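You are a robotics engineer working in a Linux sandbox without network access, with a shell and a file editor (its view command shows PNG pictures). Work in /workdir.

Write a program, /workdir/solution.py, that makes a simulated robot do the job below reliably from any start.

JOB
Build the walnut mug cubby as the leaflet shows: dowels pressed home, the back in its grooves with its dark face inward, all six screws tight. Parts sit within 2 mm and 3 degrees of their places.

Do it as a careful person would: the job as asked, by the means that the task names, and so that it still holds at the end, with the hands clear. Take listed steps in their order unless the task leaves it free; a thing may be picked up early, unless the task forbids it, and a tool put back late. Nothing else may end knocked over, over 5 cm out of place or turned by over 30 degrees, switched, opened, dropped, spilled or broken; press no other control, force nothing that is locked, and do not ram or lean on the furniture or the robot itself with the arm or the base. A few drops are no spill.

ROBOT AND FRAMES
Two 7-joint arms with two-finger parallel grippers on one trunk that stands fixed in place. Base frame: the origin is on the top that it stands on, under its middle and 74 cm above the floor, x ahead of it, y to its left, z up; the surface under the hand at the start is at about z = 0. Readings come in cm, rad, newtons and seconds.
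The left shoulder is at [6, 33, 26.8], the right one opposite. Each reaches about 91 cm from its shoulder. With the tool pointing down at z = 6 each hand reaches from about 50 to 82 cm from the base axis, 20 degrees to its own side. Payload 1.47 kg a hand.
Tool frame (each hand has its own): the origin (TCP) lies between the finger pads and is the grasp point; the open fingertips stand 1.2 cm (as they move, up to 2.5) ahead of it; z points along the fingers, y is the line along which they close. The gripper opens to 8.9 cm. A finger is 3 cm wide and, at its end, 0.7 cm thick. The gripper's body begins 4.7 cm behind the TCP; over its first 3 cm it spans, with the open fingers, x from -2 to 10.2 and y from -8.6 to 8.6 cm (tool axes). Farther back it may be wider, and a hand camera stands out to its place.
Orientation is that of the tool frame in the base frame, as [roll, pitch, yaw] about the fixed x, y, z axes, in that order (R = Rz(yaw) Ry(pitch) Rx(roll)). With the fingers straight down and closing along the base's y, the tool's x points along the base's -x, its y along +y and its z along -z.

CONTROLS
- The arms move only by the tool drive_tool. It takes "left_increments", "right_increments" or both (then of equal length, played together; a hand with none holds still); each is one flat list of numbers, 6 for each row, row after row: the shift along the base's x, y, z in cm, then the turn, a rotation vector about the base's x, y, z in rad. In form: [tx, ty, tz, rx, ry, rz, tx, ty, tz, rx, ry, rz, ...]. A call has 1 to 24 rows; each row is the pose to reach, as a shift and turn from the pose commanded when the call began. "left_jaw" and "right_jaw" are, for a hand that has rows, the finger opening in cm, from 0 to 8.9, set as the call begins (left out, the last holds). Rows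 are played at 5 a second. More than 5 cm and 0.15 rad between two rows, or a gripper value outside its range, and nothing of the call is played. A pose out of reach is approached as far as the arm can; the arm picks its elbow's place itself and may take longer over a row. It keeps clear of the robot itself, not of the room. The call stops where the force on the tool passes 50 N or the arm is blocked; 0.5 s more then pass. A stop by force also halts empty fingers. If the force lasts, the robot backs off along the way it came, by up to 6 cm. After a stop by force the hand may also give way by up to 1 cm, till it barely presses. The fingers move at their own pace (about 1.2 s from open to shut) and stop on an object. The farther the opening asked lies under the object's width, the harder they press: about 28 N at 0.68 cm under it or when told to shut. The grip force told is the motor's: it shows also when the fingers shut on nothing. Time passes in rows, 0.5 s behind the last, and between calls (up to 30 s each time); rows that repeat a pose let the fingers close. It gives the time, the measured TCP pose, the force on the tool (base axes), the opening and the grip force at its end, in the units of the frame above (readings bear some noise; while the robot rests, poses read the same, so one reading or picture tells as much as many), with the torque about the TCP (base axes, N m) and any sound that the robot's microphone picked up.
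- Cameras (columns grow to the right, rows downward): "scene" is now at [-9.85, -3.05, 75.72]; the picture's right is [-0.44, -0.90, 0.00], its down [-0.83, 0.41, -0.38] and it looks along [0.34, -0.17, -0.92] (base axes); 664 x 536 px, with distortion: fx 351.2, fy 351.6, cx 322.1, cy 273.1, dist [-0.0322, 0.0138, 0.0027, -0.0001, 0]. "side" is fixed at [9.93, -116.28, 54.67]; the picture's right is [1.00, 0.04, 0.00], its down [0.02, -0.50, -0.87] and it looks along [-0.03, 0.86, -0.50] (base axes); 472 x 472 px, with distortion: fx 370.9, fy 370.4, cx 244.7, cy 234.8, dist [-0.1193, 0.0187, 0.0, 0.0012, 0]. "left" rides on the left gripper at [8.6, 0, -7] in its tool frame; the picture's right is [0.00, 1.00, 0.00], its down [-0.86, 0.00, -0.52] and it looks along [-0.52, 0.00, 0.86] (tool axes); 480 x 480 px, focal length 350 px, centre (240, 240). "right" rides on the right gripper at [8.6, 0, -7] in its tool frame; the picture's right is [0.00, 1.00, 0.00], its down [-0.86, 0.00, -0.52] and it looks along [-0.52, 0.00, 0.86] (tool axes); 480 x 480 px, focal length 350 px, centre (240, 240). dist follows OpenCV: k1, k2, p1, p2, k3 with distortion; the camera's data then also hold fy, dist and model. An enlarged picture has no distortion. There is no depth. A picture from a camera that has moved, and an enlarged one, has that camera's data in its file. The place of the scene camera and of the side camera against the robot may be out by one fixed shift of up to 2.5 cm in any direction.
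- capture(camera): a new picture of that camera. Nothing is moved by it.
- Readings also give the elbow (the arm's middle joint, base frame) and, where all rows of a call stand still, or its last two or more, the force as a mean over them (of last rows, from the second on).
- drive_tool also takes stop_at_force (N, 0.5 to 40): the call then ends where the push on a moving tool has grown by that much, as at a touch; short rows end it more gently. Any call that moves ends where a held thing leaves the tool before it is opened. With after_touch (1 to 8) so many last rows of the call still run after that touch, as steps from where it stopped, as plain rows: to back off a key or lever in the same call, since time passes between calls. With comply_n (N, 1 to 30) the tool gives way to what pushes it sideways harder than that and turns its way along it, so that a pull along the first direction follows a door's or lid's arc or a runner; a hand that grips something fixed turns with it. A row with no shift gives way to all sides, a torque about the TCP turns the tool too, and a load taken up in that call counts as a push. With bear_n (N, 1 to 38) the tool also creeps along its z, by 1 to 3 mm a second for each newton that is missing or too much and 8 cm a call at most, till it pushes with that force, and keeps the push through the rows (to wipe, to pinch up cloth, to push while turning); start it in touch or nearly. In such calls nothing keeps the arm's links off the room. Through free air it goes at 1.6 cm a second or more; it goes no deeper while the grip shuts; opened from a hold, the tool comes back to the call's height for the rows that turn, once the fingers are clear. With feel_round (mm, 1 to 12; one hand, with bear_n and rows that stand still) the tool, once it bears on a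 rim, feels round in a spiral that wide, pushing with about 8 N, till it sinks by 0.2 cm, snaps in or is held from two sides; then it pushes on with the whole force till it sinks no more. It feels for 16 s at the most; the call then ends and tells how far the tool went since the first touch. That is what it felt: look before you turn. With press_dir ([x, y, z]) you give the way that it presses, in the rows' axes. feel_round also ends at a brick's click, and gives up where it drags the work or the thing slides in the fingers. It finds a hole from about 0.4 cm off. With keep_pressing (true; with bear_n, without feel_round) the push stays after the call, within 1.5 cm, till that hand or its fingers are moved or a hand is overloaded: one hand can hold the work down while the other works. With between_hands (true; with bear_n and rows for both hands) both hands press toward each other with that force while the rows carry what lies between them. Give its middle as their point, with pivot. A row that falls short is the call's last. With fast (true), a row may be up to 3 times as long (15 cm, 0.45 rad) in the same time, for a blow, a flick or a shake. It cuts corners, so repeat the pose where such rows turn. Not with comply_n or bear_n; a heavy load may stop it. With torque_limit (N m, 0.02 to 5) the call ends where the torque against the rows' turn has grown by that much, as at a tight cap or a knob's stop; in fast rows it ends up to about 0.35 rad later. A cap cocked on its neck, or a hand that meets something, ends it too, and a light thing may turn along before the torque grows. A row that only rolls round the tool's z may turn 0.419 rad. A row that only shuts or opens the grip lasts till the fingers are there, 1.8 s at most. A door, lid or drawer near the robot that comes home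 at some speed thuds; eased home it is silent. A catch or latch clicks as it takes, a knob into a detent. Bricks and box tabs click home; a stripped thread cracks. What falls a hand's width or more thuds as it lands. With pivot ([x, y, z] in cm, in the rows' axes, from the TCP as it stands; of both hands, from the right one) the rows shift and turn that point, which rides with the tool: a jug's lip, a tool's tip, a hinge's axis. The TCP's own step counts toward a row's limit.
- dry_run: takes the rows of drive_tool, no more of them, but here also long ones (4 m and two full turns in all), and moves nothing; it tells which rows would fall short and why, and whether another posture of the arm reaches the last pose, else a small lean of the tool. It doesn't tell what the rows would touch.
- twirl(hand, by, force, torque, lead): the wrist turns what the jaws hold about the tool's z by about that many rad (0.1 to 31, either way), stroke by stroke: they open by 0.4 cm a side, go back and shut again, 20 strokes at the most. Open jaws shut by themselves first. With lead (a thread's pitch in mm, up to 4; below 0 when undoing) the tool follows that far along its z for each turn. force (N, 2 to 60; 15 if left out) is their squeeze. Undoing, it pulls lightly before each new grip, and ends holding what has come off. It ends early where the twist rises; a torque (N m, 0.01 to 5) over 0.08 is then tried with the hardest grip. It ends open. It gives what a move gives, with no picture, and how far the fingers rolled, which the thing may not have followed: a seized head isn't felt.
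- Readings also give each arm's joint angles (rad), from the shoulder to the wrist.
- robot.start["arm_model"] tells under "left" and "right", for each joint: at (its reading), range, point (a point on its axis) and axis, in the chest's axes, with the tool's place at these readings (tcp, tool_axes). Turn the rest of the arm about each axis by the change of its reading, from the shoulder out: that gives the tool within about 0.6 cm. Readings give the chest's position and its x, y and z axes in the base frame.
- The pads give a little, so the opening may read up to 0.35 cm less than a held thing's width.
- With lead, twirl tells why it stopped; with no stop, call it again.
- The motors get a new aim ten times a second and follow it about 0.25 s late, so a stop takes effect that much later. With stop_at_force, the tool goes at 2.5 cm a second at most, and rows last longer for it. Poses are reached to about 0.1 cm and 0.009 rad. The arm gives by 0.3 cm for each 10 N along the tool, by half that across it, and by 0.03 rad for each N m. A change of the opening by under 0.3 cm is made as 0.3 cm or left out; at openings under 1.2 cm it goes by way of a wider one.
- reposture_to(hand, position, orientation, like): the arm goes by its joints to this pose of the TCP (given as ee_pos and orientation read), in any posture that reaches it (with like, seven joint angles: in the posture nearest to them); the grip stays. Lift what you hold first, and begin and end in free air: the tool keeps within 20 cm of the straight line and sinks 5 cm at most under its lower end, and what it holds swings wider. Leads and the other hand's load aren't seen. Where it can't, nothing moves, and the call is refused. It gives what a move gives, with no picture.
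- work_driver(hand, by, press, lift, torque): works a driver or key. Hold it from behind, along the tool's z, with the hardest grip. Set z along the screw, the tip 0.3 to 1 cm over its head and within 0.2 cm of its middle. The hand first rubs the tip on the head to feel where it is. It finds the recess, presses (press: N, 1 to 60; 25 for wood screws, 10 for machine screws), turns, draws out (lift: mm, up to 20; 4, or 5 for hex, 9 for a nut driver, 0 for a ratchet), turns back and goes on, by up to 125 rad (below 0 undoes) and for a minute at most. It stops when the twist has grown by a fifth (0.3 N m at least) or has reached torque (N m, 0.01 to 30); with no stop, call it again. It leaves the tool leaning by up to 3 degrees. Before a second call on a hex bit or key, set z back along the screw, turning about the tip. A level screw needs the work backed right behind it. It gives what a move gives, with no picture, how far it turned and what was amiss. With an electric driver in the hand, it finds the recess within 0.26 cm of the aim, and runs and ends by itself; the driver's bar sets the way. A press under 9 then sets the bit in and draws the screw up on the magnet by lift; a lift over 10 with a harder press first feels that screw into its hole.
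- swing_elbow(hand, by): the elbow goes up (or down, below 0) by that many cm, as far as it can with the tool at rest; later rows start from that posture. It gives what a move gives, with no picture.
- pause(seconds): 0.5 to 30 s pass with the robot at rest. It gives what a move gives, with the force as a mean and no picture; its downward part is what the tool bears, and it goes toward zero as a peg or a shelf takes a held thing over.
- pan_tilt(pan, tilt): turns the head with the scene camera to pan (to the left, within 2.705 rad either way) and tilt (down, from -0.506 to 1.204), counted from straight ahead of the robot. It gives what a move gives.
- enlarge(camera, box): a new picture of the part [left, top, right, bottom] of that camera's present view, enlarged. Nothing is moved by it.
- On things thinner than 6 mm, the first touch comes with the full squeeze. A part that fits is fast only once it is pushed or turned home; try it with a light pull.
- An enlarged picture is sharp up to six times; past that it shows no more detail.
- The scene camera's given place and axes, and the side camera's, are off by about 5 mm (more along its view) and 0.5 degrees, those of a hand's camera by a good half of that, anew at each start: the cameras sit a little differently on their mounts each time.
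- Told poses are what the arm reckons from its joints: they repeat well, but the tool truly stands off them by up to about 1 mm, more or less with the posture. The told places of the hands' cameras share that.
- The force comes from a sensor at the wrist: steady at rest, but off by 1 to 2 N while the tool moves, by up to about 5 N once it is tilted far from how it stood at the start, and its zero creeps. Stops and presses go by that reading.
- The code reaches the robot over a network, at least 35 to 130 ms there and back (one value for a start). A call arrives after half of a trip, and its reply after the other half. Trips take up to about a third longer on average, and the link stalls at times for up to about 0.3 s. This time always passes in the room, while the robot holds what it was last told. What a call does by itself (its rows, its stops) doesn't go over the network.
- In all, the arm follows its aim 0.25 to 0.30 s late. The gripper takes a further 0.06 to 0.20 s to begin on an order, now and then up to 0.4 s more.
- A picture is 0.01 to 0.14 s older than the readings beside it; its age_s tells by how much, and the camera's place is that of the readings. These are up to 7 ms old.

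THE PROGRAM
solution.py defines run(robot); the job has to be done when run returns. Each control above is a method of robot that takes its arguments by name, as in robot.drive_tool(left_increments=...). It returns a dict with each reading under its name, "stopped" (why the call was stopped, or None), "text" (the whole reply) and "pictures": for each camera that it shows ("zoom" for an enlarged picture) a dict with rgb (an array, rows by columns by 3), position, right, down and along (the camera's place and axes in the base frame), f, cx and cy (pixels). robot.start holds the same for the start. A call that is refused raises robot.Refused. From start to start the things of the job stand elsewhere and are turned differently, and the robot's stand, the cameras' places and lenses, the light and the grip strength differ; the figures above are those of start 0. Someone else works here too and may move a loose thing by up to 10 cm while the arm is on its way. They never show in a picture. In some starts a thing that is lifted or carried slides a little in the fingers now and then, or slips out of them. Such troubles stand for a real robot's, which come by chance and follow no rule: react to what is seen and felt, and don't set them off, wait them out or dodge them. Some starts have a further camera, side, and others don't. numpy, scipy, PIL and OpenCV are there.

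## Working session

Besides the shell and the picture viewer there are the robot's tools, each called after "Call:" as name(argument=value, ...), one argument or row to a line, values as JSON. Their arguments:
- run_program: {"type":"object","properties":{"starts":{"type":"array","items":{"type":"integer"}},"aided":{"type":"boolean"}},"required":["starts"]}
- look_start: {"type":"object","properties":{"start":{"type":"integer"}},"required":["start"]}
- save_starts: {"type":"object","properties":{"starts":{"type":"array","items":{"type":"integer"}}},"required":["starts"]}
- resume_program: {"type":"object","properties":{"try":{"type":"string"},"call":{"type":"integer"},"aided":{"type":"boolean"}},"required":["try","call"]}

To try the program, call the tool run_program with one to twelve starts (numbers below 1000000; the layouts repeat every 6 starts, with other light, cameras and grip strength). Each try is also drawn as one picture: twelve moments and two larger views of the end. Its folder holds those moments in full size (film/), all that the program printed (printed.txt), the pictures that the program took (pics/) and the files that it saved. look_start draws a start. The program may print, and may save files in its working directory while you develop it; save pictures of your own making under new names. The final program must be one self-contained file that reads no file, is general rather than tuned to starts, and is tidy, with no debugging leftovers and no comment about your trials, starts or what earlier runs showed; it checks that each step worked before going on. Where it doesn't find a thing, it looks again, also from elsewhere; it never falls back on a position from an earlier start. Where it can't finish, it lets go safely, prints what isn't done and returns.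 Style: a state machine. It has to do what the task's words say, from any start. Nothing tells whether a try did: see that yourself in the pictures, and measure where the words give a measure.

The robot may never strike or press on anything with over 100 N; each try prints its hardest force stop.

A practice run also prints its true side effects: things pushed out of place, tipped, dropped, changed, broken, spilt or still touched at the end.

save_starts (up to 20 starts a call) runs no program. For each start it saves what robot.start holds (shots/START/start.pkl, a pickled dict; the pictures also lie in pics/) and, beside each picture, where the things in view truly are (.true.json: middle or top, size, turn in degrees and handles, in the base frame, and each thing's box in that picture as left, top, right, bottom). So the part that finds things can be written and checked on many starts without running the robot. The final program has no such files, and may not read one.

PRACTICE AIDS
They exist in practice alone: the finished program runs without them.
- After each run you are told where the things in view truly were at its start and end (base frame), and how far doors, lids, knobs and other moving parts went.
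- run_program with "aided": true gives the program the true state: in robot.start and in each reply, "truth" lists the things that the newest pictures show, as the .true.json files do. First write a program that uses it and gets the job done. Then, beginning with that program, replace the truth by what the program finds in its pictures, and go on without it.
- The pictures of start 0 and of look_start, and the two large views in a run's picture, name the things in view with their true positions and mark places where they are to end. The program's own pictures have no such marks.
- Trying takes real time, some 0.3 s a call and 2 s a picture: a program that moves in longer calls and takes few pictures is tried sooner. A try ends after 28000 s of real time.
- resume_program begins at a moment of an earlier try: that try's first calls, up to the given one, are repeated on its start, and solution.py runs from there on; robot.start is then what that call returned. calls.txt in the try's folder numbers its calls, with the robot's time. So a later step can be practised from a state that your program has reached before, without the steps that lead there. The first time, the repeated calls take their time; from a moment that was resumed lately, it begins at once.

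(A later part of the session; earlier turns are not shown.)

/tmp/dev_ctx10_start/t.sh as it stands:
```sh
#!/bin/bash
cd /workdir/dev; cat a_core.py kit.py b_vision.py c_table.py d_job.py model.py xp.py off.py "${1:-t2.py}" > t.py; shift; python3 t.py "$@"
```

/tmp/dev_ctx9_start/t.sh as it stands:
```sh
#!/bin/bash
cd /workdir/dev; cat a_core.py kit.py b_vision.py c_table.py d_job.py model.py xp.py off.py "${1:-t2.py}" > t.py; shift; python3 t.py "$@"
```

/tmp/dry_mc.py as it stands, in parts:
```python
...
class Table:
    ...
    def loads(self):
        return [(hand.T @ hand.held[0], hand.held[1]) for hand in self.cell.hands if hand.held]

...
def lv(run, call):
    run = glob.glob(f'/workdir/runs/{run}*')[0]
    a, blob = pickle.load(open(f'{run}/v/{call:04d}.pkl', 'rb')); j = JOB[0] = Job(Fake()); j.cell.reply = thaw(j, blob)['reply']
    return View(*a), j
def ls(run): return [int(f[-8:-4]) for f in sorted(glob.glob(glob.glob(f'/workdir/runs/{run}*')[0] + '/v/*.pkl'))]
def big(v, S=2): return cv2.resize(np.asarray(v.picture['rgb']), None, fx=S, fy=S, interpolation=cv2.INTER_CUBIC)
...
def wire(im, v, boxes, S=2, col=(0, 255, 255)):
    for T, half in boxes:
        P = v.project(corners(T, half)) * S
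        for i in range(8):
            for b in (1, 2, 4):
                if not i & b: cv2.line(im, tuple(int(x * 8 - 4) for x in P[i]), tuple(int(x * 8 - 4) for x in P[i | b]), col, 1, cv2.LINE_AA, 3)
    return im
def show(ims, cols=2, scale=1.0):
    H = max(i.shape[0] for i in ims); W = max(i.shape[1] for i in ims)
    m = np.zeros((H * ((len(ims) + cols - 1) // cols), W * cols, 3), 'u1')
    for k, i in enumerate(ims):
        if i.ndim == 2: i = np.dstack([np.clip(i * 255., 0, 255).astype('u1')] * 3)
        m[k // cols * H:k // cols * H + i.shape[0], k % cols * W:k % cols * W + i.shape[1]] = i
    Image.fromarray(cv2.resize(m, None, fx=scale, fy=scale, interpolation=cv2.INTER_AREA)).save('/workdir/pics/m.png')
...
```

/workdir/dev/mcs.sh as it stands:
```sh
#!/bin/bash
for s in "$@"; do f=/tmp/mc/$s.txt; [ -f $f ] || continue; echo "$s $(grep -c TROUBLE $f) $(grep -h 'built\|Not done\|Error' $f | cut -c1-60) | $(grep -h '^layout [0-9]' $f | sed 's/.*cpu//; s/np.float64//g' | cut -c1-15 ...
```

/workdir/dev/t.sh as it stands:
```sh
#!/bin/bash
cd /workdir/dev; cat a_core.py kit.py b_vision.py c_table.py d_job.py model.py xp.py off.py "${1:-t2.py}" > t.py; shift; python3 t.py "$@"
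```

Call:
run_program(
  starts=[108,114,120,126,107,109,110,111,112,113,115,116],
)

```text
start 108: the program ran to its end; ended at 2230 s after 1178 calls; force stops 0; side effects: none; picture: runs/081_start108/film.png
truly, at the start (base frame, cm): cubby bottom middle [20.5, -34.8, 0.8], turned -89.0 degrees; cubby side middle [26.2, 17.7, 8.3], turned 8.0 degrees; cubby side middle [27.8, 6.8, 8.3], turned 8.0 degrees; cubby divider middle [27.0, 12.3, 7.7], turned 8.0 degrees; cubby back middle [28.6, 1.6, 10.5], turned 8.0 degrees; cubby top middle [25.4, 23.6, 8.3], turned 8.0 degrees; wooden dowel middle [8.0, -61.6, 3.0], turned -119.0 degrees; wooden dowel middle [6.5, -64.2, 3.0], turned -119.0 degrees; wooden dowel middle [2.1, -72.1, 3.0], turned -119.0 degrees; wooden dowel middle [0.6, -74.7, 3.0], turned -119.0 degrees; wood screw middle [10.6, -63.1, 2.3], turned -119.0 degrees; wood screw middle [9.2, -65.7, 2.3], turned -119.0 degrees; wooden dowel middle [7.7, -68.3, 3.0], turned -119.0 degrees; wooden dowel middle [6.2, -70.9, 3.0], turned -119.0 degrees; electric cross screwdriver middle [30.9, -74.3, 15.9], turned -90.0 degrees; cross screwdriver middle [31.0, -65.9, 10.1], turned -90.0 degrees
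truly, at the end (base frame, cm): cubby bottom middle [25.7, -24.3, 0.8], turned -90.0 degrees; cubby side middle [25.8, -8.1, 10.8], turned 87.0 degrees; cubby side middle [25.6, -40.5, 10.8], turned -90.0 degrees; cubby divider middle [25.1, -24.3, 10.8], turned 113.0 degrees; cubby back middle [32.3, -24.3, 10.7], turned -90.0 degrees; cubby top middle [25.7, -24.3, 20.7], turned -90.0 degrees; wood screw middle [29.1, -40.5, 19.7], turned -31.0 degrees; wood screw middle [20.8, -40.5, 19.7], turned -132.0 degrees; wood screw middle [30.8, -47.2, 0.3], turned -70.0 degrees; cross screwdriver middle [30.8, -65.8, 10.1], turned -90.0 degrees; leaflet middle [52.3, -35.4, 13.3], turned -78.0 degrees
truly, parts that move: way bar (green end pushed in: it drives in; red: o slides from -5 (shut) to 5 (open) mm: 5 at the start, 5 to 5 on the way, 5 at the end; electric cross screwdriver shaft turns from 0 (shut) to 360 (open) degrees: -304.8 at the start, -16510.2 to -304.8 on the way, -16510.2 at the end
site (27.00 -23.50 0.00 | -3.50)
drive_screw: the screw doesn't find its hole
drive_screw: the screw doesn't find its hole
drive_screw: what the right hand held has slipped out
Not done: 0 dowels and 2 screws; boards not in place: none.

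start 114: the program ran to its end; ended at 2436 s after 1299 calls; force stops 0; side effects: none; picture: runs/081_start114/film.png
truly, at the start (base frame, cm): cubby bottom middle [20.5, -34.8, 0.8], turned -89.0 degrees; cubby side middle [26.2, 17.7, 8.3], turned 8.0 degrees; cubby side middle [27.8, 6.8, 8.3], turned 8.0 degrees; cubby divider middle [27.0, 12.3, 7.7], turned 8.0 degrees; cubby back middle [28.6, 1.6, 10.5], turned 8.0 degrees; cubby top middle [25.4, 23.6, 8.3], turned 8.0 degrees; wooden dowel middle [8.0, -61.6, 3.0], turned -119.0 degrees; wood screw middle [10.6, -63.1, 2.3], turned -119.0 degrees; wood screw middle [9.2, -65.7, 2.3], turned -119.0 degrees; wooden dowel middle [7.7, -68.3, 3.0], turned -119.0 degrees; electric cross screwdriver middle [30.9, -74.3, 15.9], turned -90.0 degrees; cross screwdriver middle [31.0, -65.9, 10.1], turned -90.0 degrees; way bar (green end pushed in: it drives in; red: o middle [30.4, -74.3, 10.8], slid to 0.5 (shut -0.5, open 0.5); tool block middle [31.0, -70.0, 3.5], turned -90.0 degrees; leaflet middle [50.6, -36.3, 13.3], turned -83.0 degrees; screw stand middle [5.6, -68.9, 1.6], turned -119.0 degrees
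truly, at the end (base frame, cm): cubby bottom middle [26.5, -23.2, 0.8], turned -97.0 degrees; cubby side middle [28.4, -7.1, 10.8], turned 96.0 degrees; cubby side middle [24.5, -39.3, 10.8], turned -103.0 degrees; cubby divider middle [25.8, -23.1, 10.8], turned 100.0 degrees; cubby back middle [33.0, -23.9, 10.7], turned -97.0 degrees; cubby top middle [26.5, -23.2, 20.7], turned -97.0 degrees; wood screw middle [21.7, -22.6, 19.7], turned -108.0 degrees; wood screw middle [30.0, -23.6, 19.7], turned 90.0 degrees; wood screw middle [28.0, -39.7, 19.7], turned 57.0 degrees; wood screw middle [19.7, -38.7, 19.7], turned -62.0 degrees; cross screwdriver middle [30.8, -65.9, 10.1], turned -90.0 degrees; leaflet middle [50.6, -36.3, 13.3], turned -83.0 degrees
truly, parts that move: way bar (green end pushed in: it drives in; red: o slides from -5 (shut) to 5 (open) mm: 5 at the start, 5 to 5 on the way, 5 at the end; electric cross screwdriver shaft turns from 0 (shut) to 360 (open) degrees: 0 at the start, -23833.7 to 0 on the way, -23833.7 at the end
site (27.00 -23.50 0.00 | -3.50)
The cubby is built.

start 120: the program ran to its end; ended at 2353 s after 1163 calls; force stops 0; side effects: none; picture: runs/081_start120/film.png
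truly, at the start (base frame, cm): cubby bottom middle [20.5, -34.8, 0.8], turned -89.0 degrees; cubby side middle [26.2, 17.7, 8.3], turned 8.0 degrees; cubby side middle [27.8, 6.8, 8.3], turned 8.0 degrees; cubby divider middle [27.0, 12.2, 7.7], turned 8.0 degrees; cubby back middle [28.6, 1.6, 10.5], turned 8.0 degrees; cubby top middle [25.4, 23.6, 8.3], turned 8.0 degrees; wooden dowel middle [8.0, -61.6, 3.0], turned -119.0 degrees; wooden dowel middle [6.5, -64.2, 3.0], turned -119.0 degrees; wooden dowel middle [2.1, -72.1, 3.0], turned -119.0 degrees; wooden dowel middle [0.6, -74.7, 3.0], turned -119.0 degrees; wood screw middle [10.6, -63.1, 2.3], turned -119.0 degrees; wood screw middle [9.2, -65.7, 2.3], turned -119.0 degrees; wooden dowel middle [6.2, -70.9, 3.0], turned -119.0 degrees; electric cross screwdriver middle [30.9, -74.3, 15.9], turned -90.0 degrees; cross screwdriver middle [31.0, -65.9, 10.1], turned -90.0 degrees; way bar (green end pushed in: it drives in; red: o middle [30.4, -74.3, 10.8], slid to 0.5 (shut -0.5, open 0.5)
truly, at the end (base frame, cm): cubby bottom middle [26.5, -23.5, 0.8], turned -93.0 degrees; cubby side middle [27.4, -7.3, 10.8], turned 91.0 degrees; cubby side middle [25.5, -39.7, 10.8], turned -99.0 degrees; cubby divider middle [25.8, -23.5, 10.8], turned -73.0 degrees; cubby back middle [33.0, -23.9, 10.7], turned -93.0 degrees; cubby top middle [26.5, -23.5, 20.7], turned -93.0 degrees; wood screw middle [20.7, -39.4, 19.7], turned -161.0 degrees; wooden dowel middle [21.7, -23.2, 2.0], turned 26.0 degrees; wooden dowel middle [29.9, -23.7, 2.0], turned 57.0 degrees; wood screw middle [29.0, -39.9, 19.7], turned -56.0 degrees; wood screw middle [21.6, -23.2, 19.8], turned 49.0 degrees; wood screw middle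 [29.9, -23.7, 19.7], turned 71.0 degrees; cross screwdriver middle [30.9, -65.9, 10.1], turned -90.0 degrees; leaflet middle [50.6, -36.3, 13.3], turned -83.0 degrees
truly, parts that move: way bar (green end pushed in: it drives in; red: o slides from -5 (shut) to 5 (open) mm: 5 at the start, 5 to 5 on the way, 5 at the end; electric cross screwdriver shaft turns from 0 (shut) to 360 (open) degrees: -990.6 at the start, -25208 to -990.6 on the way, -25207.9 at the end
site (27.00 -23.50 0.00 | -3.50)
The cubby is built.

start 126: the program ran to its end; ended at 2240 s after 1171 calls; force stops 0; side effects: none; picture: runs/081_start126/film.png
truly, at the start (base frame, cm): cubby bottom middle [20.5, -34.8, 0.8], turned -89.0 degrees; cubby side middle [26.2, 17.7, 8.3], turned 8.0 degrees; cubby side middle [27.8, 6.8, 8.3], turned 8.0 degrees; cubby divider middle [27.0, 12.3, 7.7], turned 8.0 degrees; cubby back middle [28.6, 1.6, 10.5], turned 8.0 degrees; cubby top middle [25.4, 23.6, 8.3], turned 8.0 degrees; wooden dowel middle [8.0, -61.6, 3.0], turned -119.0 degrees; wooden dowel middle [6.5, -64.2, 3.0], turned -119.0 degrees; wooden dowel middle [2.1, -72.1, 3.0], turned -119.0 degrees; wooden dowel middle [0.6, -74.7, 3.0], turned -119.0 degrees; wooden dowel middle [7.7, -68.3, 3.0], turned -119.0 degrees; wooden dowel middle [6.2, -70.9, 3.0], turned -119.0 degrees; leaflet middle [50.6, -36.3, 13.3], turned -83.0 degrees; cross screwdriver middle [31.0, -65.9, 10.1], turned -90.0 degrees; electric cross screwdriver middle [30.9, -74.3, 15.9], turned -90.0 degrees; way bar (green end pushed in: it drives in; red: o middle [30.4, -74.3, 10.8], slid to 0.5 (shut -0.5, open 0.5)
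truly, at the end (base frame, cm): cubby bottom middle [26.3, -23.6, 0.8], turned -93.0 degrees; cubby side middle [27.3, -7.4, 10.8], turned -115.0 degrees; cubby side middle [25.4, -39.8, 10.8], turned -103.0 degrees; cubby divider middle [25.7, -23.5, 10.8], turned 124.0 degrees; cubby back middle [32.9, -23.9, 10.7], turned -93.0 degrees; cubby top middle [26.4, -23.6, 20.7], turned -93.0 degrees; wooden dowel middle [22.5, -7.1, 2.0], turned -2.0 degrees; wooden dowel middle [30.8, -7.6, 2.0], turned 28.0 degrees; wood screw middle [20.6, -39.5, 19.7], turned 56.0 degrees; wood screw middle [21.5, -23.3, 19.7], turned 84.0 degrees; wooden dowel middle [21.5, -23.3, 2.0], turned 32.0 degrees; wooden dowel middle [29.8, -23.8, 2.0], turned 58.0 degrees; wood screw middle [28.9, -40.0, 19.7], turned -69.0 degrees; wooden dowel middle [20.6, -39.5, 2.0], turned -32.0 degrees; wooden dowel middle [28.9, -40.0, 2.0], turned -3.0 degrees; wood screw middle [29.8, -23.8, 19.7], turned 33.0 degrees
truly, parts that move: way bar (green end pushed in: it drives in; red: o slides from -5 (shut) to 5 (open) mm: 5 at the start, 5 to 5 on the way, 5 at the end; electric cross screwdriver shaft turns from 0 (shut) to 360 (open) degrees: -0 at the start, -23712.4 to 0.3 on the way, -23712.4 at the end
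site (27.00 -23.50 0.00 | -3.50)
The cubby is built.

start 107: the program ran to its end; ended at 563 s after 319 calls; force stops 0; side effects: none; picture: runs/081_start107/film.png
truly, at the start (base frame, cm): cubby bottom middle [21.4, 25.7, 0.8], turned -96.0 degrees; cubby side middle [24.2, 73.5, 8.3], turned 17.0 degrees; cubby side middle [27.4, 63.0, 8.3], turned 17.0 degrees; cubby divider middle [25.8, 68.2, 7.7], turned 17.0 degrees; cubby back middle [28.9, 57.9, 10.5], turned 17.0 degrees; cubby top middle [22.5, 79.3, 8.3], turned 17.0 degrees; wooden dowel middle [13.8, -17.8, 3.0], turned -82.0 degrees; cross screwdriver middle [31.0, -5.9, 10.1], turned -90.0 degrees; electric cross screwdriver middle [30.9, -14.3, 15.9], turned -90.0 degrees; way bar (green end pushed in: it drives in; red: o middle [30.4, -14.3, 10.8], slid to 0.5 (shut -0.5, open 0.5); leaflet middle [54.7, 22.4, 13.3], turned -106.0 degrees; tool block middle [31.0, -10.0, 3.5], turned -90.0 degrees; board holder middle [25.6, 68.7, 2.0], turned -73.0 degrees
truly, at the end (base frame, cm): cubby bottom middle [25.1, 23.1, 0.8], turned -91.0 degrees; cubby side middle [47.8, -11.5, 7.5], turned 44.0 degrees; cubby side middle [27.4, 63.0, 8.3], turned 17.0 degrees; cubby divider middle [25.8, 68.2, 7.7], turned 17.0 degrees; cubby back middle [28.9, 57.9, 10.5], turned 17.0 degrees; cubby top middle [22.5, 79.3, 8.3], turned 17.0 degrees; wooden dowel middle [20.5, 39.4, 2.0], turned 30.0 degrees; wooden dowel middle [28.8, 39.3, 2.0], turned 29.0 degrees; wood screw middle [12.5, -8.9, 2.3], turned -82.0 degrees; wood screw middle [12.9, -11.9, 2.3], turned -82.0 degrees; wooden dowel middle [13.3, -14.8, 3.0], turned -82.0 degrees; wooden dowel middle [13.8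, -17.8, 3.0], turned -82.0 degrees; wood screw middle [14.6, -2.5, 2.3], turned -82.0 degrees; wood screw middle [15.0, -5.5, 2.3], turned -82.0 degrees; wooden dowel middle [15.4, -8.4, 3.0], turned -82.0 degrees; wooden dowel middle [15.9, -11.4, 3.0], turned -82.0 degrees
truly, parts that move: way bar (green end pushed in: it drives in; red: o slides from -5 (shut) to 5 (open) mm: 5 at the start, 5 to 5 on the way, 5 at the end
site (26.00 23.50 0.00 | 0.50)
pass_foot: the board isn't seen in the left hand
pass_foot: the board isn't seen in the left hand
pass_foot: the board isn't seen in the left hand
pass_foot: the board isn't seen in the left hand
pass_foot: the board isn't seen in the left hand
pass_foot: the board isn't seen in the left hand
Not done: 4 dowels and 6 screws; boards not in place: left side, right side, divider, back, top.

start 109: the program ran to its end; ended at 2211 s after 1185 calls; force stops 0; side effects: none; picture: runs/081_start109/film.png
truly, at the start (base frame, cm): cubby bottom middle [22.3, 27.4, 0.8], turned -90.0 degrees; cubby side middle [26.8, 73.3, 8.3], turned 5.0 degrees; cubby side middle [27.8, 62.3, 8.3], turned 5.0 degrees; cubby divider middle [27.3, 67.8, 7.7], turned 5.0 degrees; cubby back middle [28.3, 57.1, 10.5], turned 5.0 degrees; cubby top middle [26.2, 79.2, 8.3], turned 5.0 degrees; wooden dowel middle [8.1, -9.9, 3.0], turned -95.0 degrees; wooden dowel middle [7.8, -12.9, 3.0], turned -95.0 degrees; wooden dowel middle [11.6, -4.2, 3.0], turned -95.0 degrees; wooden dowel middle [11.3, -7.2, 3.0], turned -95.0 degrees; cross screwdriver middle [31.0, -5.9, 10.1], turned -90.0 degrees; electric cross screwdriver middle [30.9, -14.3, 15.9], turned -90.0 degrees; way bar (green end pushed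 in: it drives in; red: o middle [30.4, -14.3, 10.8], slid to 0.5 (shut -0.5, open 0.5); leaflet middle [58.1, 22.5, 13.3], turned -99.0 degrees; tool block middle [31.0, -10.0, 3.5], turned -90.0 degrees; board holder middle [27.3, 68.3, 2.0], turned -85.0 degrees
truly, at the end (base frame, cm): cubby bottom middle [24.7, 23.0, 0.8], turned -89.0 degrees; cubby side middle [24.4, 39.2, 10.8], turned -89.0 degrees; cubby side middle [25.0, 6.8, 10.8], turned -130.0 degrees; cubby divider middle [24.0, 23.0, 10.8], turned -137.0 degrees; cubby back middle [31.2, 23.2, 10.7], turned -89.0 degrees; cubby top middle [24.7, 23.0, 20.7], turned -89.0 degrees
truly, parts that move: way bar (green end pushed in: it drives in; red: o slides from -5 (shut) to 5 (open) mm: 5 at the start, 5 to 5 on the way, 5 at the end; electric cross screwdriver shaft turns from 0 (shut) to 360 (open) degrees: -0 at the start, -29029.2 to -0 on the way, -29029.2 at the end
site (26.00 23.00 0.00 | 0.50)
The cubby is built.

start 110: the program ran to its end; ended at 1518 s after 853 calls; force stops 1, the hardest at 50 N; side effects: none; picture: runs/081_start110/film.png
truly, at the start (base frame, cm): cubby bottom middle [24.1, 23.8, 0.8], turned -78.0 degrees; cubby side middle [19.7, 73.4, 8.3], turned 7.0 degrees; cubby side middle [21.0, 62.5, 8.3], turned 7.0 degrees; cubby divider middle [20.3, 67.9, 7.7], turned 7.0 degrees; cubby back middle [21.6, 57.3, 10.5], turned 7.0 degrees; cubby top middle [19.0, 79.4, 8.3], turned 7.0 degrees; wooden dowel middle [4.7, -10.1, 3.0], turned -53.0 degrees; wooden dowel middle [6.5, -12.5, 3.0], turned -53.0 degrees; wooden dowel middle [11.9, -19.7, 3.0], turned -53.0 degrees; wooden dowel middle [13.7, -22.1, 3.0], turned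 -53.0 degrees; wooden dowel middle [10.7, -13.1, 3.0], turned -53.0 degrees; wooden dowel middle [12.5, -15.5, 3.0], turned -53.0 degrees; cross screwdriver middle [31.0, -10.9, 10.1], turned -90.0 degrees; electric cross screwdriver middle [30.9, -19.3, 15.9], turned -90.0 degrees; leaflet middle [51.7, 23.5, 13.3], turned -81.0 degrees; way bar (green end pushed in: it drives in; red: o middle [30.4, -19.3, 10.8], slid to 0.5 (shut -0.5, open 0.5)
truly, at the end (base frame, cm): cubby bottom middle [28.4, 32.0, 0.8], turned -82.0 degrees; cubby side middle [26.2, 48.1, 10.8], turned 179.0 degrees; cubby side middle [30.6, 16.0, 10.8], turned -172.0 degrees; cubby divider middle [27.8, 32.0, 10.8], turned -163.0 degrees; cubby back middle [34.9, 32.9, 10.7], turned -82.0 degrees; cubby top middle [26.7, 2.5, 5.3], turned -32.0 degrees; wooden dowel middle [21.4, 47.4, 2.0], turned 7.0 degrees; wooden dowel middle [29.7, 48.6, 2.0], turned 39.0 degrees; wooden dowel middle [23.7, 31.4, 2.0], turned -82.0 degrees; wooden dowel middle [31.9, 32.5, 2.0], turned -112.0 degrees; wooden dowel middle [25.9, 15.3, 2.0], turned -52.0 degrees; wooden dowel middle [34.1, 16.5, 2.0], turned -20.0 degrees
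truly, parts that move: way bar (green end pushed in: it drives in; red: o slides from -5 (shut) to 5 (open) mm: 5 at the start, 5 to 5 on the way, 5 at the end; electric cross screwdriver shaft turns from 0 (shut) to 360 (open) degrees: -0 at the start, -0 to -0 on the way, -0 at the end
site (29.50 32.00 0.00 | 6.00)
lay_top: the right hand can't reach its place
lay_top: the right hand can't reach its place
lay_top: the right hand can't reach its place
lay_top: the right hand can't reach its place
lay_top: the right hand can't reach its place
lay_top: the right hand can't reach its place
Not done: 0 dowels and 6 screws; boards not in place: top.

start 111: the program ran to its end; ended at 2302 s after 1231 calls; force stops 0; side effects: none; picture: runs/081_start111/film.png
truly, at the start (base frame, cm): cubby bottom middle [21.6, 31.3, 0.8], turned -94.0 degrees; cubby side middle [27.6, 71.5, 8.3], turned 9.0 degrees; cubby side middle [29.3, 60.6, 8.3], turned 9.0 degrees; cubby divider middle [28.5, 66.1, 7.7], turned 9.0 degrees; cubby back middle [30.1, 55.4, 10.5], turned 9.0 degrees; cubby top middle [26.7, 77.4, 8.3], turned 9.0 degrees; cross screwdriver middle [31.0, -5.9, 10.1], turned -90.0 degrees; electric cross screwdriver middle [30.9, -14.3, 15.9], turned -90.0 degrees; leaflet middle [48.5, 24.2, 13.3], turned -81.0 degrees; way bar (green end pushed in: it drives in; red: o middle [30.4, -14.3, 10.8], slid to 0.5 (shut -0.5, open 0.5); tool block middle [31.0, -10.0, 3.5], turned -90.0 degrees; board holder middle [28.4, 66.5, 2.0], turned -81.0 degrees; screw stand middle [12.1, 0.2, 1.6], turned -67.0 degrees
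truly, at the end (base frame, cm): cubby bottom middle [25.2, 25.9, 0.8], turned -86.0 degrees; cubby side middle [24.1, 42.1, 10.8], turned 96.0 degrees; cubby side middle [26.3, 9.8, 10.8], turned -88.0 degrees; cubby divider middle [24.5, 25.9, 10.8], turned -94.0 degrees; cubby back middle [31.7, 26.4, 10.7], turned -86.0 degrees; cubby top middle [25.2, 25.9, 20.7], turned -86.0 degrees
truly, parts that move: way bar (green end pushed in: it drives in; red: o slides from -5 (shut) to 5 (open) mm: 5 at the start, 5 to 5 on the way, 5 at the end; electric cross screwdriver shaft turns from 0 (shut) to 360 (open) degrees: -0 at the start, -24686.8 to -0 on the way, -24686.7 at the end
site (26.50 26.00 0.00 | 6.00)
The cubby is built.

start 112: the program ran to its end; ended at 2259 s after 1159 calls; force stops 0; side effects: none; picture: runs/081_start112/film.png
truly, at the start (base frame, cm): cubby bottom middle [23.8, 29.5, 0.8], turned -89.0 degrees; cubby side middle [21.8, 70.6, 8.3], turned 8.0 degrees; cubby side middle [23.3, 59.7, 8.3], turned 8.0 degrees; cubby divider middle [22.5, 65.1, 7.7], turned 8.0 degrees; cubby back middle [24.0, 54.4, 10.5], turned 8.0 degrees; cubby top middle [21.0, 76.5, 8.3], turned 8.0 degrees; cross screwdriver middle [31.0, -5.9, 10.1], turned -90.0 degrees; electric cross screwdriver middle [30.9, -14.3, 15.9], turned -90.0 degrees; way bar (green end pushed in: it drives in; red: o middle [30.4, -14.3, 10.8], slid to 0.5 (shut -0.5, open 0.5); tool block middle [31.0, -10.0, 3.5], turned -90.0 degrees; board holder middle [22.5, 65.6, 2.0], turned -82.0 degrees
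truly, at the end (base frame, cm): cubby bottom middle [26.8, 26.8, 0.8], turned -90.0 degrees; cubby side middle [26.6, 43.0, 10.8], turned -92.0 degrees; cubby side middle [26.9, 10.6, 10.8], turned -177.0 degrees; cubby divider middle [26.1, 26.8, 10.8], turned 101.0 degrees; cubby back middle [33.3, 26.9, 10.7], turned -90.0 degrees; cubby top middle [26.8, 26.8, 20.7], turned -90.0 degrees
truly, parts that move: way bar (green end pushed in: it drives in; red: o slides from -5 (shut) to 5 (open) mm: 5 at the start, 5 to 5 on the way, 5 at the end; electric cross screwdriver shaft turns from 0 (shut) to 360 (open) degrees: -1.5 at the start, -25131.3 to -1.5 on the way, -25131.3 at the end
site (27.00 27.00 0.00 | 0.00)
The cubby is built.

start 113: the program ran to its end; ended at 2249 s after 1182 calls; force stops 0; side effects: none; picture: runs/081_start113/film.png
truly, at the start (base frame, cm): cubby bottom middle [21.4, 25.7, 0.8], turned -96.0 degrees; cubby side middle [24.2, 73.5, 8.3], turned 17.0 degrees; cubby side middle [27.4, 63.0, 8.3], turned 17.0 degrees; cubby divider middle [25.8, 68.2, 7.7], turned 17.0 degrees; cubby back middle [28.9, 57.9, 10.5], turned 17.0 degrees; cubby top middle [22.5, 79.3, 8.3], turned 17.0 degrees; cross screwdriver middle [31.0, -5.9, 10.1], turned -90.0 degrees; electric cross screwdriver middle [30.9, -14.3, 15.9], turned -90.0 degrees; way bar (green end pushed in: it drives in; red: o middle [30.4, -14.3, 10.8], slid to 0.5 (shut -0.5, open 0.5); board holder middle [25.6, 68.7, 2.0], turned -73.0 degrees; tool block middle [31.0, -10.0, 3.5], turned -90.0 degrees; electric cross screwdriver shaft middle [31.0, -14.3, 5.5], turned to -0.0 degrees (shut 0.0, open 360.0); leaflet middle [54.7,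 22.4, 13.3], turned -106.0 degrees; screw stand middle [14.1, -10.2, 1.6], turned -82.0 degrees
truly, at the end (base frame, cm): cubby bottom middle [29.3, 28.6, 0.8], turned -83.0 degrees; cubby side middle [27.2, 44.7, 10.8], turned -81.0 degrees; cubby side middle [31.3, 12.6, 10.8], turned 104.0 degrees; cubby divider middle [28.6, 28.6, 10.8], turned -114.0 degrees; cubby back middle [35.7, 29.5, 10.7], turned -83.0 degrees; cubby top middle [29.2, 28.6, 20.7], turned -83.0 degrees
truly, parts that move: way bar (green end pushed in: it drives in; red: o slides from -5 (shut) to 5 (open) mm: 5 at the start, 5 to 5 on the way, 5 at the end; electric cross screwdriver shaft turns from 0 (shut) to 360 (open) degrees: -0 at the start, -24459.2 to -0 on the way, -24459.1 at the end
site (29.50 29.50 0.00 | 4.75)
The cubby is built.

start 115: the program ran to its end; ended at 2203 s after 1164 calls; force stops 0; side effects: none; picture: runs/081_start115/film.png
truly, at the start (base frame, cm): cubby bottom middle [22.3, 27.4, 0.8], turned -90.0 degrees; cubby side middle [26.8, 73.3, 8.3], turned 5.0 degrees; cubby side middle [27.8, 62.3, 8.3], turned 5.0 degrees; cubby divider middle [27.3, 67.8, 7.7], turned 5.0 degrees; cubby back middle [28.3, 57.1, 10.5], turned 5.0 degrees; cubby top middle [26.2, 79.2, 8.3], turned 5.0 degrees; wooden dowel middle [8.1, -9.9, 3.0], turned -95.0 degrees; wooden dowel middle [7.8, -12.9, 3.0], turned -95.0 degrees; cross screwdriver middle [31.0, -5.9, 10.1], turned -90.0 degrees; electric cross screwdriver middle [30.9, -14.3, 15.9], turned -90.0 degrees; way bar (green end pushed in: it drives in; red: o middle [30.4, -14.3, 10.8], slid to 0.5 (shut -0.5, open 0.5); tool block middle [31.0, -10.0, 3.5], turned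 -90.0 degrees; leaflet middle [58.1, 22.5, 13.3], turned -99.0 degrees; board holder middle [27.3, 68.3, 2.0], turned -85.0 degrees; screw stand middle [9.9, -5.6, 1.6], turned -95.0 degrees
truly, at the end (base frame, cm): cubby bottom middle [26.1, 23.6, 0.8], turned -91.0 degrees; cubby side middle [26.3, 39.9, 10.8], turned 93.0 degrees; cubby side middle [26.0, 7.4, 10.8], turned -99.0 degrees; cubby divider middle [25.5, 23.7, 10.8], turned 178.0 degrees; cubby back middle [32.7, 23.6, 10.7], turned -90.0 degrees; cubby top middle [26.1, 23.7, 20.7], turned -91.0 degrees; wooden dowel middle [21.3, 23.7, 2.0], turned -27.0 degrees
truly, parts that move: way bar (green end pushed in: it drives in; red: o slides from -5 (shut) to 5 (open) mm: 5 at the start, 5 to 5 on the way, 5 at the end; electric cross screwdriver shaft turns from 0 (shut) to 360 (open) degrees: 0.2 at the start, -24451.7 to 0.2 on the way, -24451.7 at the end
site (27.00 23.00 0.00 | -0.50)
return_driver: the driver doesn't go into its hole
The cubby is built.

start 116: the program ran to its end; ended at 1133 s after 679 calls; force stops 0; side effects: none; picture: runs/081_start116/film.png
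truly, at the start (base frame, cm): cubby bottom middle [24.1, 23.9, 0.8], turned -78.0 degrees; cubby side middle [19.7, 73.4, 8.3], turned 7.0 degrees; cubby side middle [21.0, 62.5, 8.3], turned 7.0 degrees; cubby divider middle [20.3, 68.0, 7.7], turned 7.0 degrees; cubby back middle [21.6, 57.3, 10.5], turned 7.0 degrees; cubby top middle [19.0, 79.4, 8.3], turned 7.0 degrees; wooden dowel middle [4.7, -10.1, 3.0], turned -53.0 degrees; wooden dowel middle [6.5, -12.5, 3.0], turned -53.0 degrees; wood screw middle [8.3, -14.9, 2.3], turned -53.0 degrees; wood screw middle [10.1, -17.3, 2.3], turned -53.0 degrees; wooden dowel middle [11.9, -19.7, 3.0], turned -53.0 degrees; wooden dowel middle [13.7, -22.1, 3.0], turned -53.0 degrees; wooden dowel middle [10.7, -13.1, 3.0], turned -53.0 degrees; wooden dowel middle [12.5, -15.5, 3.0], turned -53.0 degrees; wood screw middle [14.3, -17.9, 2.3], turned -53.0 degrees; wood screw middle [16.1, -20.3, 2.3], turned -53.0 degrees
truly, at the end (base frame, cm): cubby bottom middle [27.8, 29.1, 0.8], turned -81.0 degrees; cubby side middle [25.4, 45.2, 10.8], turned -180.0 degrees; cubby side middle [30.3, 13.1, 10.8], turned -131.0 degrees; cubby divider middle [27.2, 29.0, 10.8], turned -153.0 degrees; cubby back middle [37.8, 48.4, 9.5], turned -9.0 degrees; cubby top middle [19.0, 79.4, 8.3], turned 7.0 degrees; wooden dowel middle [20.7, 44.4, 2.0], turned 42.0 degrees; wooden dowel middle [28.9, 45.7, 2.0], turned 41.0 degrees; wood screw middle [8.4, -14.9, 2.3], turned -54.0 degrees; wood screw middle [10.2, -17.3, 2.3], turned -54.0 degrees; wooden dowel middle [23.1, 28.4, 2.0], turned -111.0 degrees; wooden dowel middle [31.3, 29.7, 2.0], turned -111.0 degrees; wooden dowel middle [25.5, 12.4, 2.0], turned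 -53.0 degrees; wooden dowel middle [33.7, 13.6, 2.0], turned -22.0 degrees; wood screw middle [14.4, -17.9, 2.3], turned -54.0 degrees; wood screw middle [16.1, -20.4, 2.3], turned -53.0 degrees
site (28.00 29.50 0.00 | 6.25)
start_back: what the left hand held has slipped out
Not done: 0 dowels and 6 screws; boards not in place: back, top.
```

```bash
cd /workdir/dev; ./mcs.sh $(seq 34 2 40) $(seq 41 70) | grep -v " 0 The cubby is built. |  [0-9]* {} | $"; pgrep -f dry_mc | wc -l; grep -n "held\|TROUBLE\|at board\|in rack" /workdir/runs/081_start107/log.txt | head -14 | cut -c1-200; cat > t2.py <<'EOF'
calls = [c for c in ls('081_start107') if c > 150]
print(calls)
ims=[]
for c in calls[1:7]:
    v,j = lv('081_start107',c)
    im = big(v,1)
    if j.main.held: wire(im, v, j.loads(), 1)
    ims.append(im)
show(ims,3)
EOF
./t.sh t2.py
```

```text
42 0 The cubby is built. |  293 {'fetch_screw': ((0.2), 'left')} | 
48 1 The cubby is built. |  271 {} |  1 TROUBLE lay_top the right hand can't reach its place None;
61 0  |  | 
62 0  |  | 
5
63:[239 353] in rack left side 0 [ 0.035  0.007 -0.023  0.001 -0.    -0.001] 0.833 [0.035 0.044 0.037 0.004 0.002 0.002]
64:[241 357] at board [-0.023  0.05  -0.037]
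67:[255 394] held left 0 [-0.036 -0.113 -0.302  0.012  0.081 -0.009] share 0.377 0.377 doubt [0.232 0.082 0.261 0.006 0.016 0.005]
68:[255 394] held left 0 [ 0.023 -0.142 -0.756  0.01   0.075 -0.008] share 0.361 0.361 doubt [0.303 0.105 0.356 0.007 0.018 0.006]
69:[255 394] held left 0.2 [-0.15  -0.128 -0.434  0.014 -0.095 -0.007] share 0.361 0.341 doubt [0.343 0.105 0.407 0.008 0.03  0.006]
70:[255 394] held left -0.2 [ 0.277 -0.162  2.142 -0.025  0.067 -0.009] share 0.406 0.376 doubt [0.222 0.079 0.04  0.003 0.004 0.005]
71:[255 394] held left 0.4 [-1.295 -0.099  3.335  0.014 -0.051 -0.004] share 0.174 0.156 doubt [0.193 0.074 0.099 0.008 0.012 0.005]
72:[255 394] held left -0.4 [ 1.187 -0.086  1.485 -0.011  0.048 -0.003] share 0.165 0.125 doubt [0.223 0.073 0.047 0.007 0.008 0.006]
73:[255 394] held left 0.6 [-0.688 -0.051  1.14  -0.002  0.007 -0.002] share 0.101 0.0794 doubt [0.62  0.111 0.493 0.012 0.033 0.007]
74:[255 394] held left -0.6 [-0.365  0.017  0.332 -0.003 -0.042  0.   ] share 0.16 0.151 doubt [0.693 0.122 0.408 0.014 0.03  0.008]
75:[255 394] TROUBLE pass_foot the board isn't seen in the left hand None
77:[265 418] held left 0 [ 0.008 -0.121 -0.157  0.012  0.08  -0.008] share 0.366 0.364 doubt [0.229 0.082 0.255 0.006 0.016 0.005]
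78:[265 418] held left 0 [ 0.16  -0.163  0.905  0.009  0.073 -0.008] share 0.415 0.408 doubt [0.293 0.105 0.286 0.007 0.016 0.006]
79:[265 418] held left 0.2 [-0.352 -0.095 -0.802  0.02  -0.074 -0.006] share 0.336 0.361 doubt [0.317 0.105 0.368 0.008 0.024 0.006]
[153, 155, 159, 169, 176, 179, 197, 207, 215, 235, 239, 255, 265, 275, 285, 295, 305]
```

View /workdir/pics/m.png

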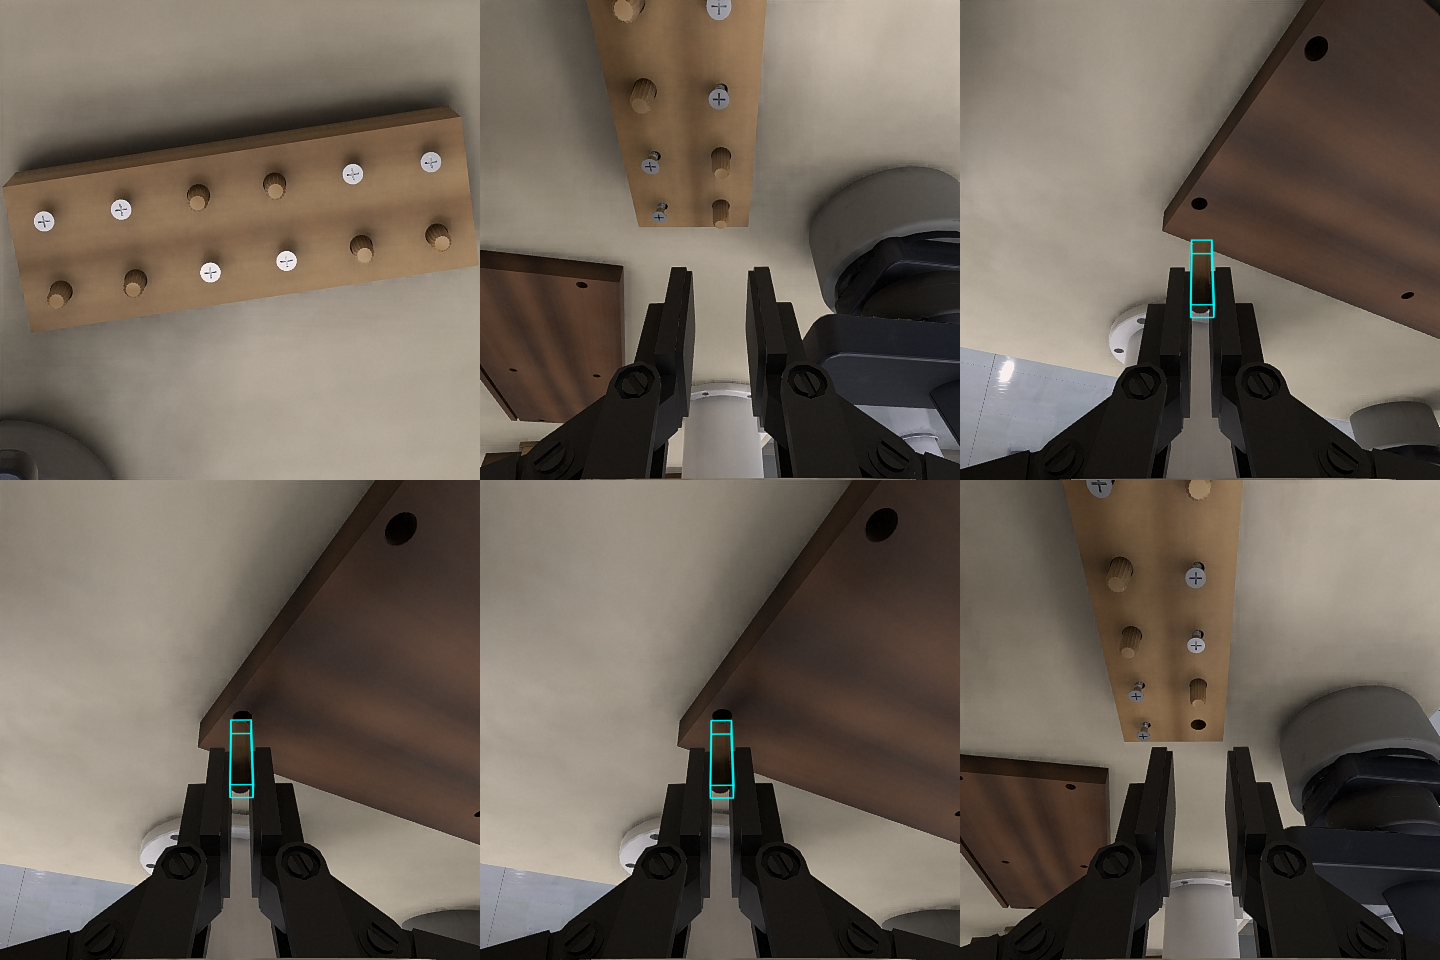

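```bash
cd /workdir/dev; pkill -f xargs; pkill -f dry_mc; cat > t2.py <<'EOF'
ims=[]
for c in (255,265):
    v,j = lv('081_start107',c)
    im = big(v,1); wire(im, v, j.loads(), 1); ims.append(im)
show(ims,2)
EOF
./t.sh t2.py
```

```text
(no output)
```

View /workdir/pics/m.png

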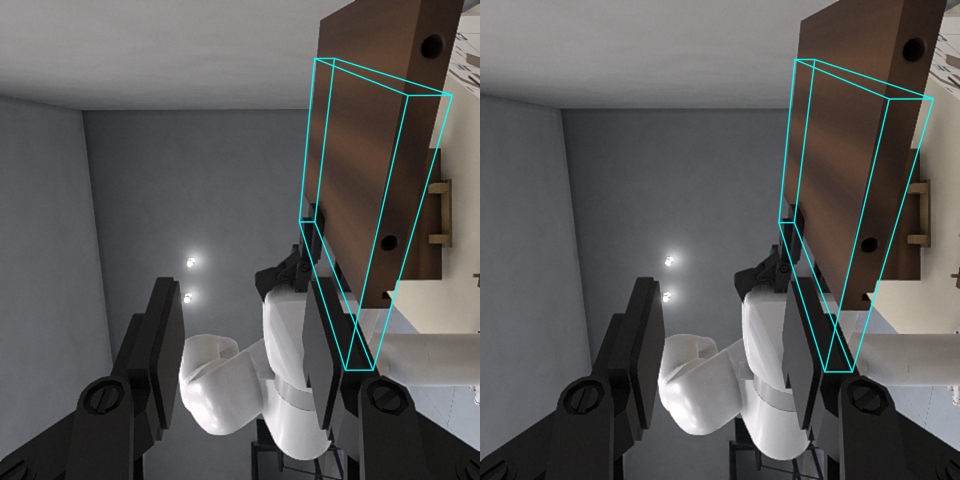

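```bash
cd /workdir/dev; grep -v "\] body\|track\|miss" /workdir/runs/081_start108/log.txt | tail -42 | cut -c1-170; echo; tail -12 /workdir/runs/081_start116/log.txt | cut -c1-190;  echo; grep -A3 "top grip" /workdir/runs/081_start110/log.txt | cut -c1-190; grep -B1 -A3 "STATE lay_top\|STOP" /workdir/runs/081_start110/log.txt | head -30| cut -c1-190
```

```text
[1135 2104] bit at (0.06 -0.03 19.36 | 0.02 -0.45 -0.00) [ 0.107 -0.039  0.03 ] True
[1139 2112] sunk 1.85 [ 0.2  0.6 -1.3] [-0.003 -0.024  1.851]
[1140 2112] STOP work_driver the driver has come to a stand: the screw is home, or wants a harder push [ 0.5 -0.1 -0.7] [ 0.3  0.4 -2.3]
[1140 2144] worked the driver has come to a stand: the screw is home, or wants a harder push bit at [ 29.165 -40.526  21.561] yaw 0.019 [-0.51  -0.757  0.105  2.14   0.07
[1141 2146] STATE check_screw top [  3.5 -16.2  21.5] real 2190
[1145 2148] mark -0.01 0.867
[1145 2148] mark 1.33e-15 0.875
[1145 2148] mark 1.33e-15 0.875
[1147 2150] hanging [-0.576  0.192  0.   ] 0.428 0.398 -0.00779
[1147 2150] bit at (0.04 -0.05 19.35 | 0.10 -0.50 -0.00) [ 0.107 -0.039  0.03 ] False
[1147 2150] spot [-0.029  0.009] 1 16
[1147 2150] spot [0.049 0.013] 1 16
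[1147 2150] spot [0.127 0.016] 1 16
[1147 2150] spot [0.206 0.019] 1 16
[1147 2150] spot [0.283 0.023] 1 16
[1147 2150] spot [0.361 0.027] 1 16
[1147 2150] spot [ 0.054 -0.064] 0.125 16
[1147 2150] spot [0. 0.] 0 16
[1147 2150] spot [0. 0.] 0 16
[1147 2150] spot [0. 0.] 0 16
[1147 2150] head 0 ended 0.0709 [0.005 0.086 0.072]
[1147 2150] STATE fetch_screw top [-4.8  0.  21.5] real 2199
[1154 2161] mark 0.4 0.861
[1154 2161] mark -0.01 0.845
[1154 2161] mark 1.33e-15 0.845
[1156 2163] hanging [ 0.401 -0.059  0.   ] 0.242 0.547 0.142
[1156 2163] bit at (-0.03 0.01 19.74 | -0.10 -0.72 0.00) [ 0.107 -0.039  0.03 ] False
[1156 2163] spot [-0.123 -0.048] 1 16
[1165 2210] worked None bit at [  4.464 -73.626   5.72 ] yaw -2.45 [-1.162 -0.262 -0.412  2.213 -0.106  1.166  0.932]
[1170 2214] mark 0.05 0.735
[1170 2214] mark -0.01 0.738
[1170 2214] mark 1.33e-15 0.738
[1172 2216] hanging [-0.074 -0.049  0.   ] 0.546 0.743 0.355
[1172 2216] bit at (-0.05 0.00 19.78 | -0.06 -0.79 0.00) [ 0.033 -0.088  0.03 ] True
[1172 2216] STATE drive_screw top [-4.8  0.  21.5] real 2264
[1174 2219] SOUND None thud
[1174 2219] STOP drive_tool stopped in row 16 (right hand): the held thing left the tool; the commanded pose is now the measured one [ 0.8 -0.3 -0.7] [0.3 0.4 0.8]
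[1174 2223] sweep right False want [ 0.51 -0.82  0.    1.92  0.01  2.03 -0.27] got [-0.66 -0.44 -0.02  1.62  0.08  1.96  0.19] stopped in row 16 (right hand): the held th
[1175 2223] SOUND None thud
[1175 2226] TROUBLE drive_screw what the right hand held has slipped out None
[1175 2226] STATE trace_lost top [-4.8  0.  21.5] real 2272
[1176 2227] STATE give_up top [-4.8  0.  21.5] real 2273

[655 1098] STATE fetch_board back [3.5 0.  1.6] real 1134
[664 1110] track rack [-0.032 -0.049  0.145] share 0.887 [0.712] doubt [0.039 0.02  0.001]
[668 1115] track rack [ 0.014  0.06  -0.018] share 0.719 [0.479] doubt [0.024 0.031 0.001]
[668 1115] in rack back 0 [ 0.002 -0.225 -0.001 -0.021 -0.    -0.001] 0.811 [0.146 0.042 0.049 0.003 0.002 0.002]
[670 1120] at board [-0.027 -0.056  0.004]
[671 1121] STATE lift_board back [3.5 0.  1.6] real 1151
[673 1125] STATE start_back back [3.5 0.  1.6] real 1155
[674 1125] SOUND None thud
[674 1125] STOP drive_tool stopped in row 6 (left hand): the held thing left the tool; the commanded pose is now the measured one [0.1 0.  0. ] [-0.4 -0.2  0.3]
[674 1127] TROUBLE start_back what the left hand held has slipped out stopped in row 6 (left hand): the held thing left the tool; the commanded pose is now the measured one
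[674 1127] STATE trace_lost back [3.5 0.  1.6] real 1157
[675 1128] STATE give_up back [3.5 0.  1.6] real 1158

[767 1350] top grip 0 [-9.3    0.895]
[774 1373] held left 0 [-0.112 -0.278  0.161  0.003 -0.     0.001] share 0.798 0.783 doubt [0.074 0.069 0.196 0.005 0.007 0.004]
[777 1376] held left 0 [-0.026  0.01  -0.031  0.004  0.003 -0.001] share 0.909 0.885 doubt [0.035 0.022 0.033 0.002 0.003 0.001]
[779 1380] took [-0.045 -0.056  0.08 ] [ 1.2  0.4 -0.6]
[514 867]    press [-4.   1.1 25.9] height -0.246 None
[515 867] STOP drive_tool stopped in row 1 (left hand): the force on the tool passed its limit at 50 N (the readings are from after the stop); the commanded pose is now the measured one [0.3
[515 868]    press [-0.5  0.   1.8] height -0.186 stopped in row 1 (left hand): the force on the tool passed its limit at 50 N (the readings are from after the stop); the commanded pose is n
[515 868] pressed -0.186 [-0.5  0.   1.8] stopped in row 1 (left hand): the force on the tool passed its limit at 50 N (the readings are from after the stop); the commanded pose is now the m
[516 869] STATE fetch_dowel divider [3.5 0.  1.6] real 915
--
[782 1385] STATE turn_top top [3.5 0.  1.6] real 1424
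[793 1416] STATE lay_top top [3.5 0.  1.6] real 1457
[793 1416] TROUBLE lay_top the right hand can't reach its place None
[793 1416] STATE lay_top top [3.5 0.  1.6] real 1457
[800 1424] track cubby [0.096 0.227 0.182] share 0.969 [0.961] doubt [0.009 0.013 0.001]
[802 1428] TROUBLE lay_top the right hand can't reach its place None
[802 1428] STATE lay_top top [3.5 0.  1.6] real 1468
[809 1435] track cubby [-0.01  -0.019  0.019] share 0.992 [0.976] doubt [0.01  0.012 0.001]
[811 1438] TROUBLE lay_top the right hand can't reach its place None
[811 1438] STATE lay_top top [3.5 0.  1.6] real 1479
[818 1445] track cubby [ 0.023  0.028 -0.008] share 0.996 [0.984] doubt [0.01  0.012 0.001]
[820 1448] TROUBLE lay_top the right hand can't reach its place None
[820 1448] STATE lay_top top [3.5 0.  1.6] real 1489
[827 1455] track cubby [-0.023 -0.029  0.004] share 0.98 [0.964] doubt [0.01  0.013 0.001]
[829 1458] TROUBLE lay_top the right hand can't reach its place None
[829 1458] STATE lay_top top [3.5 0.  1.6] real 1499
[836 1464] track cubby [0.048 0.035 0.001] share 0.988 [0.972] doubt [0.01  0.012 0.001]
[838 1469] TROUBLE lay_top the right hand can't reach its place None
[838 1469] STATE lay_top top [3.5 0.  1.6] real 1510
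```

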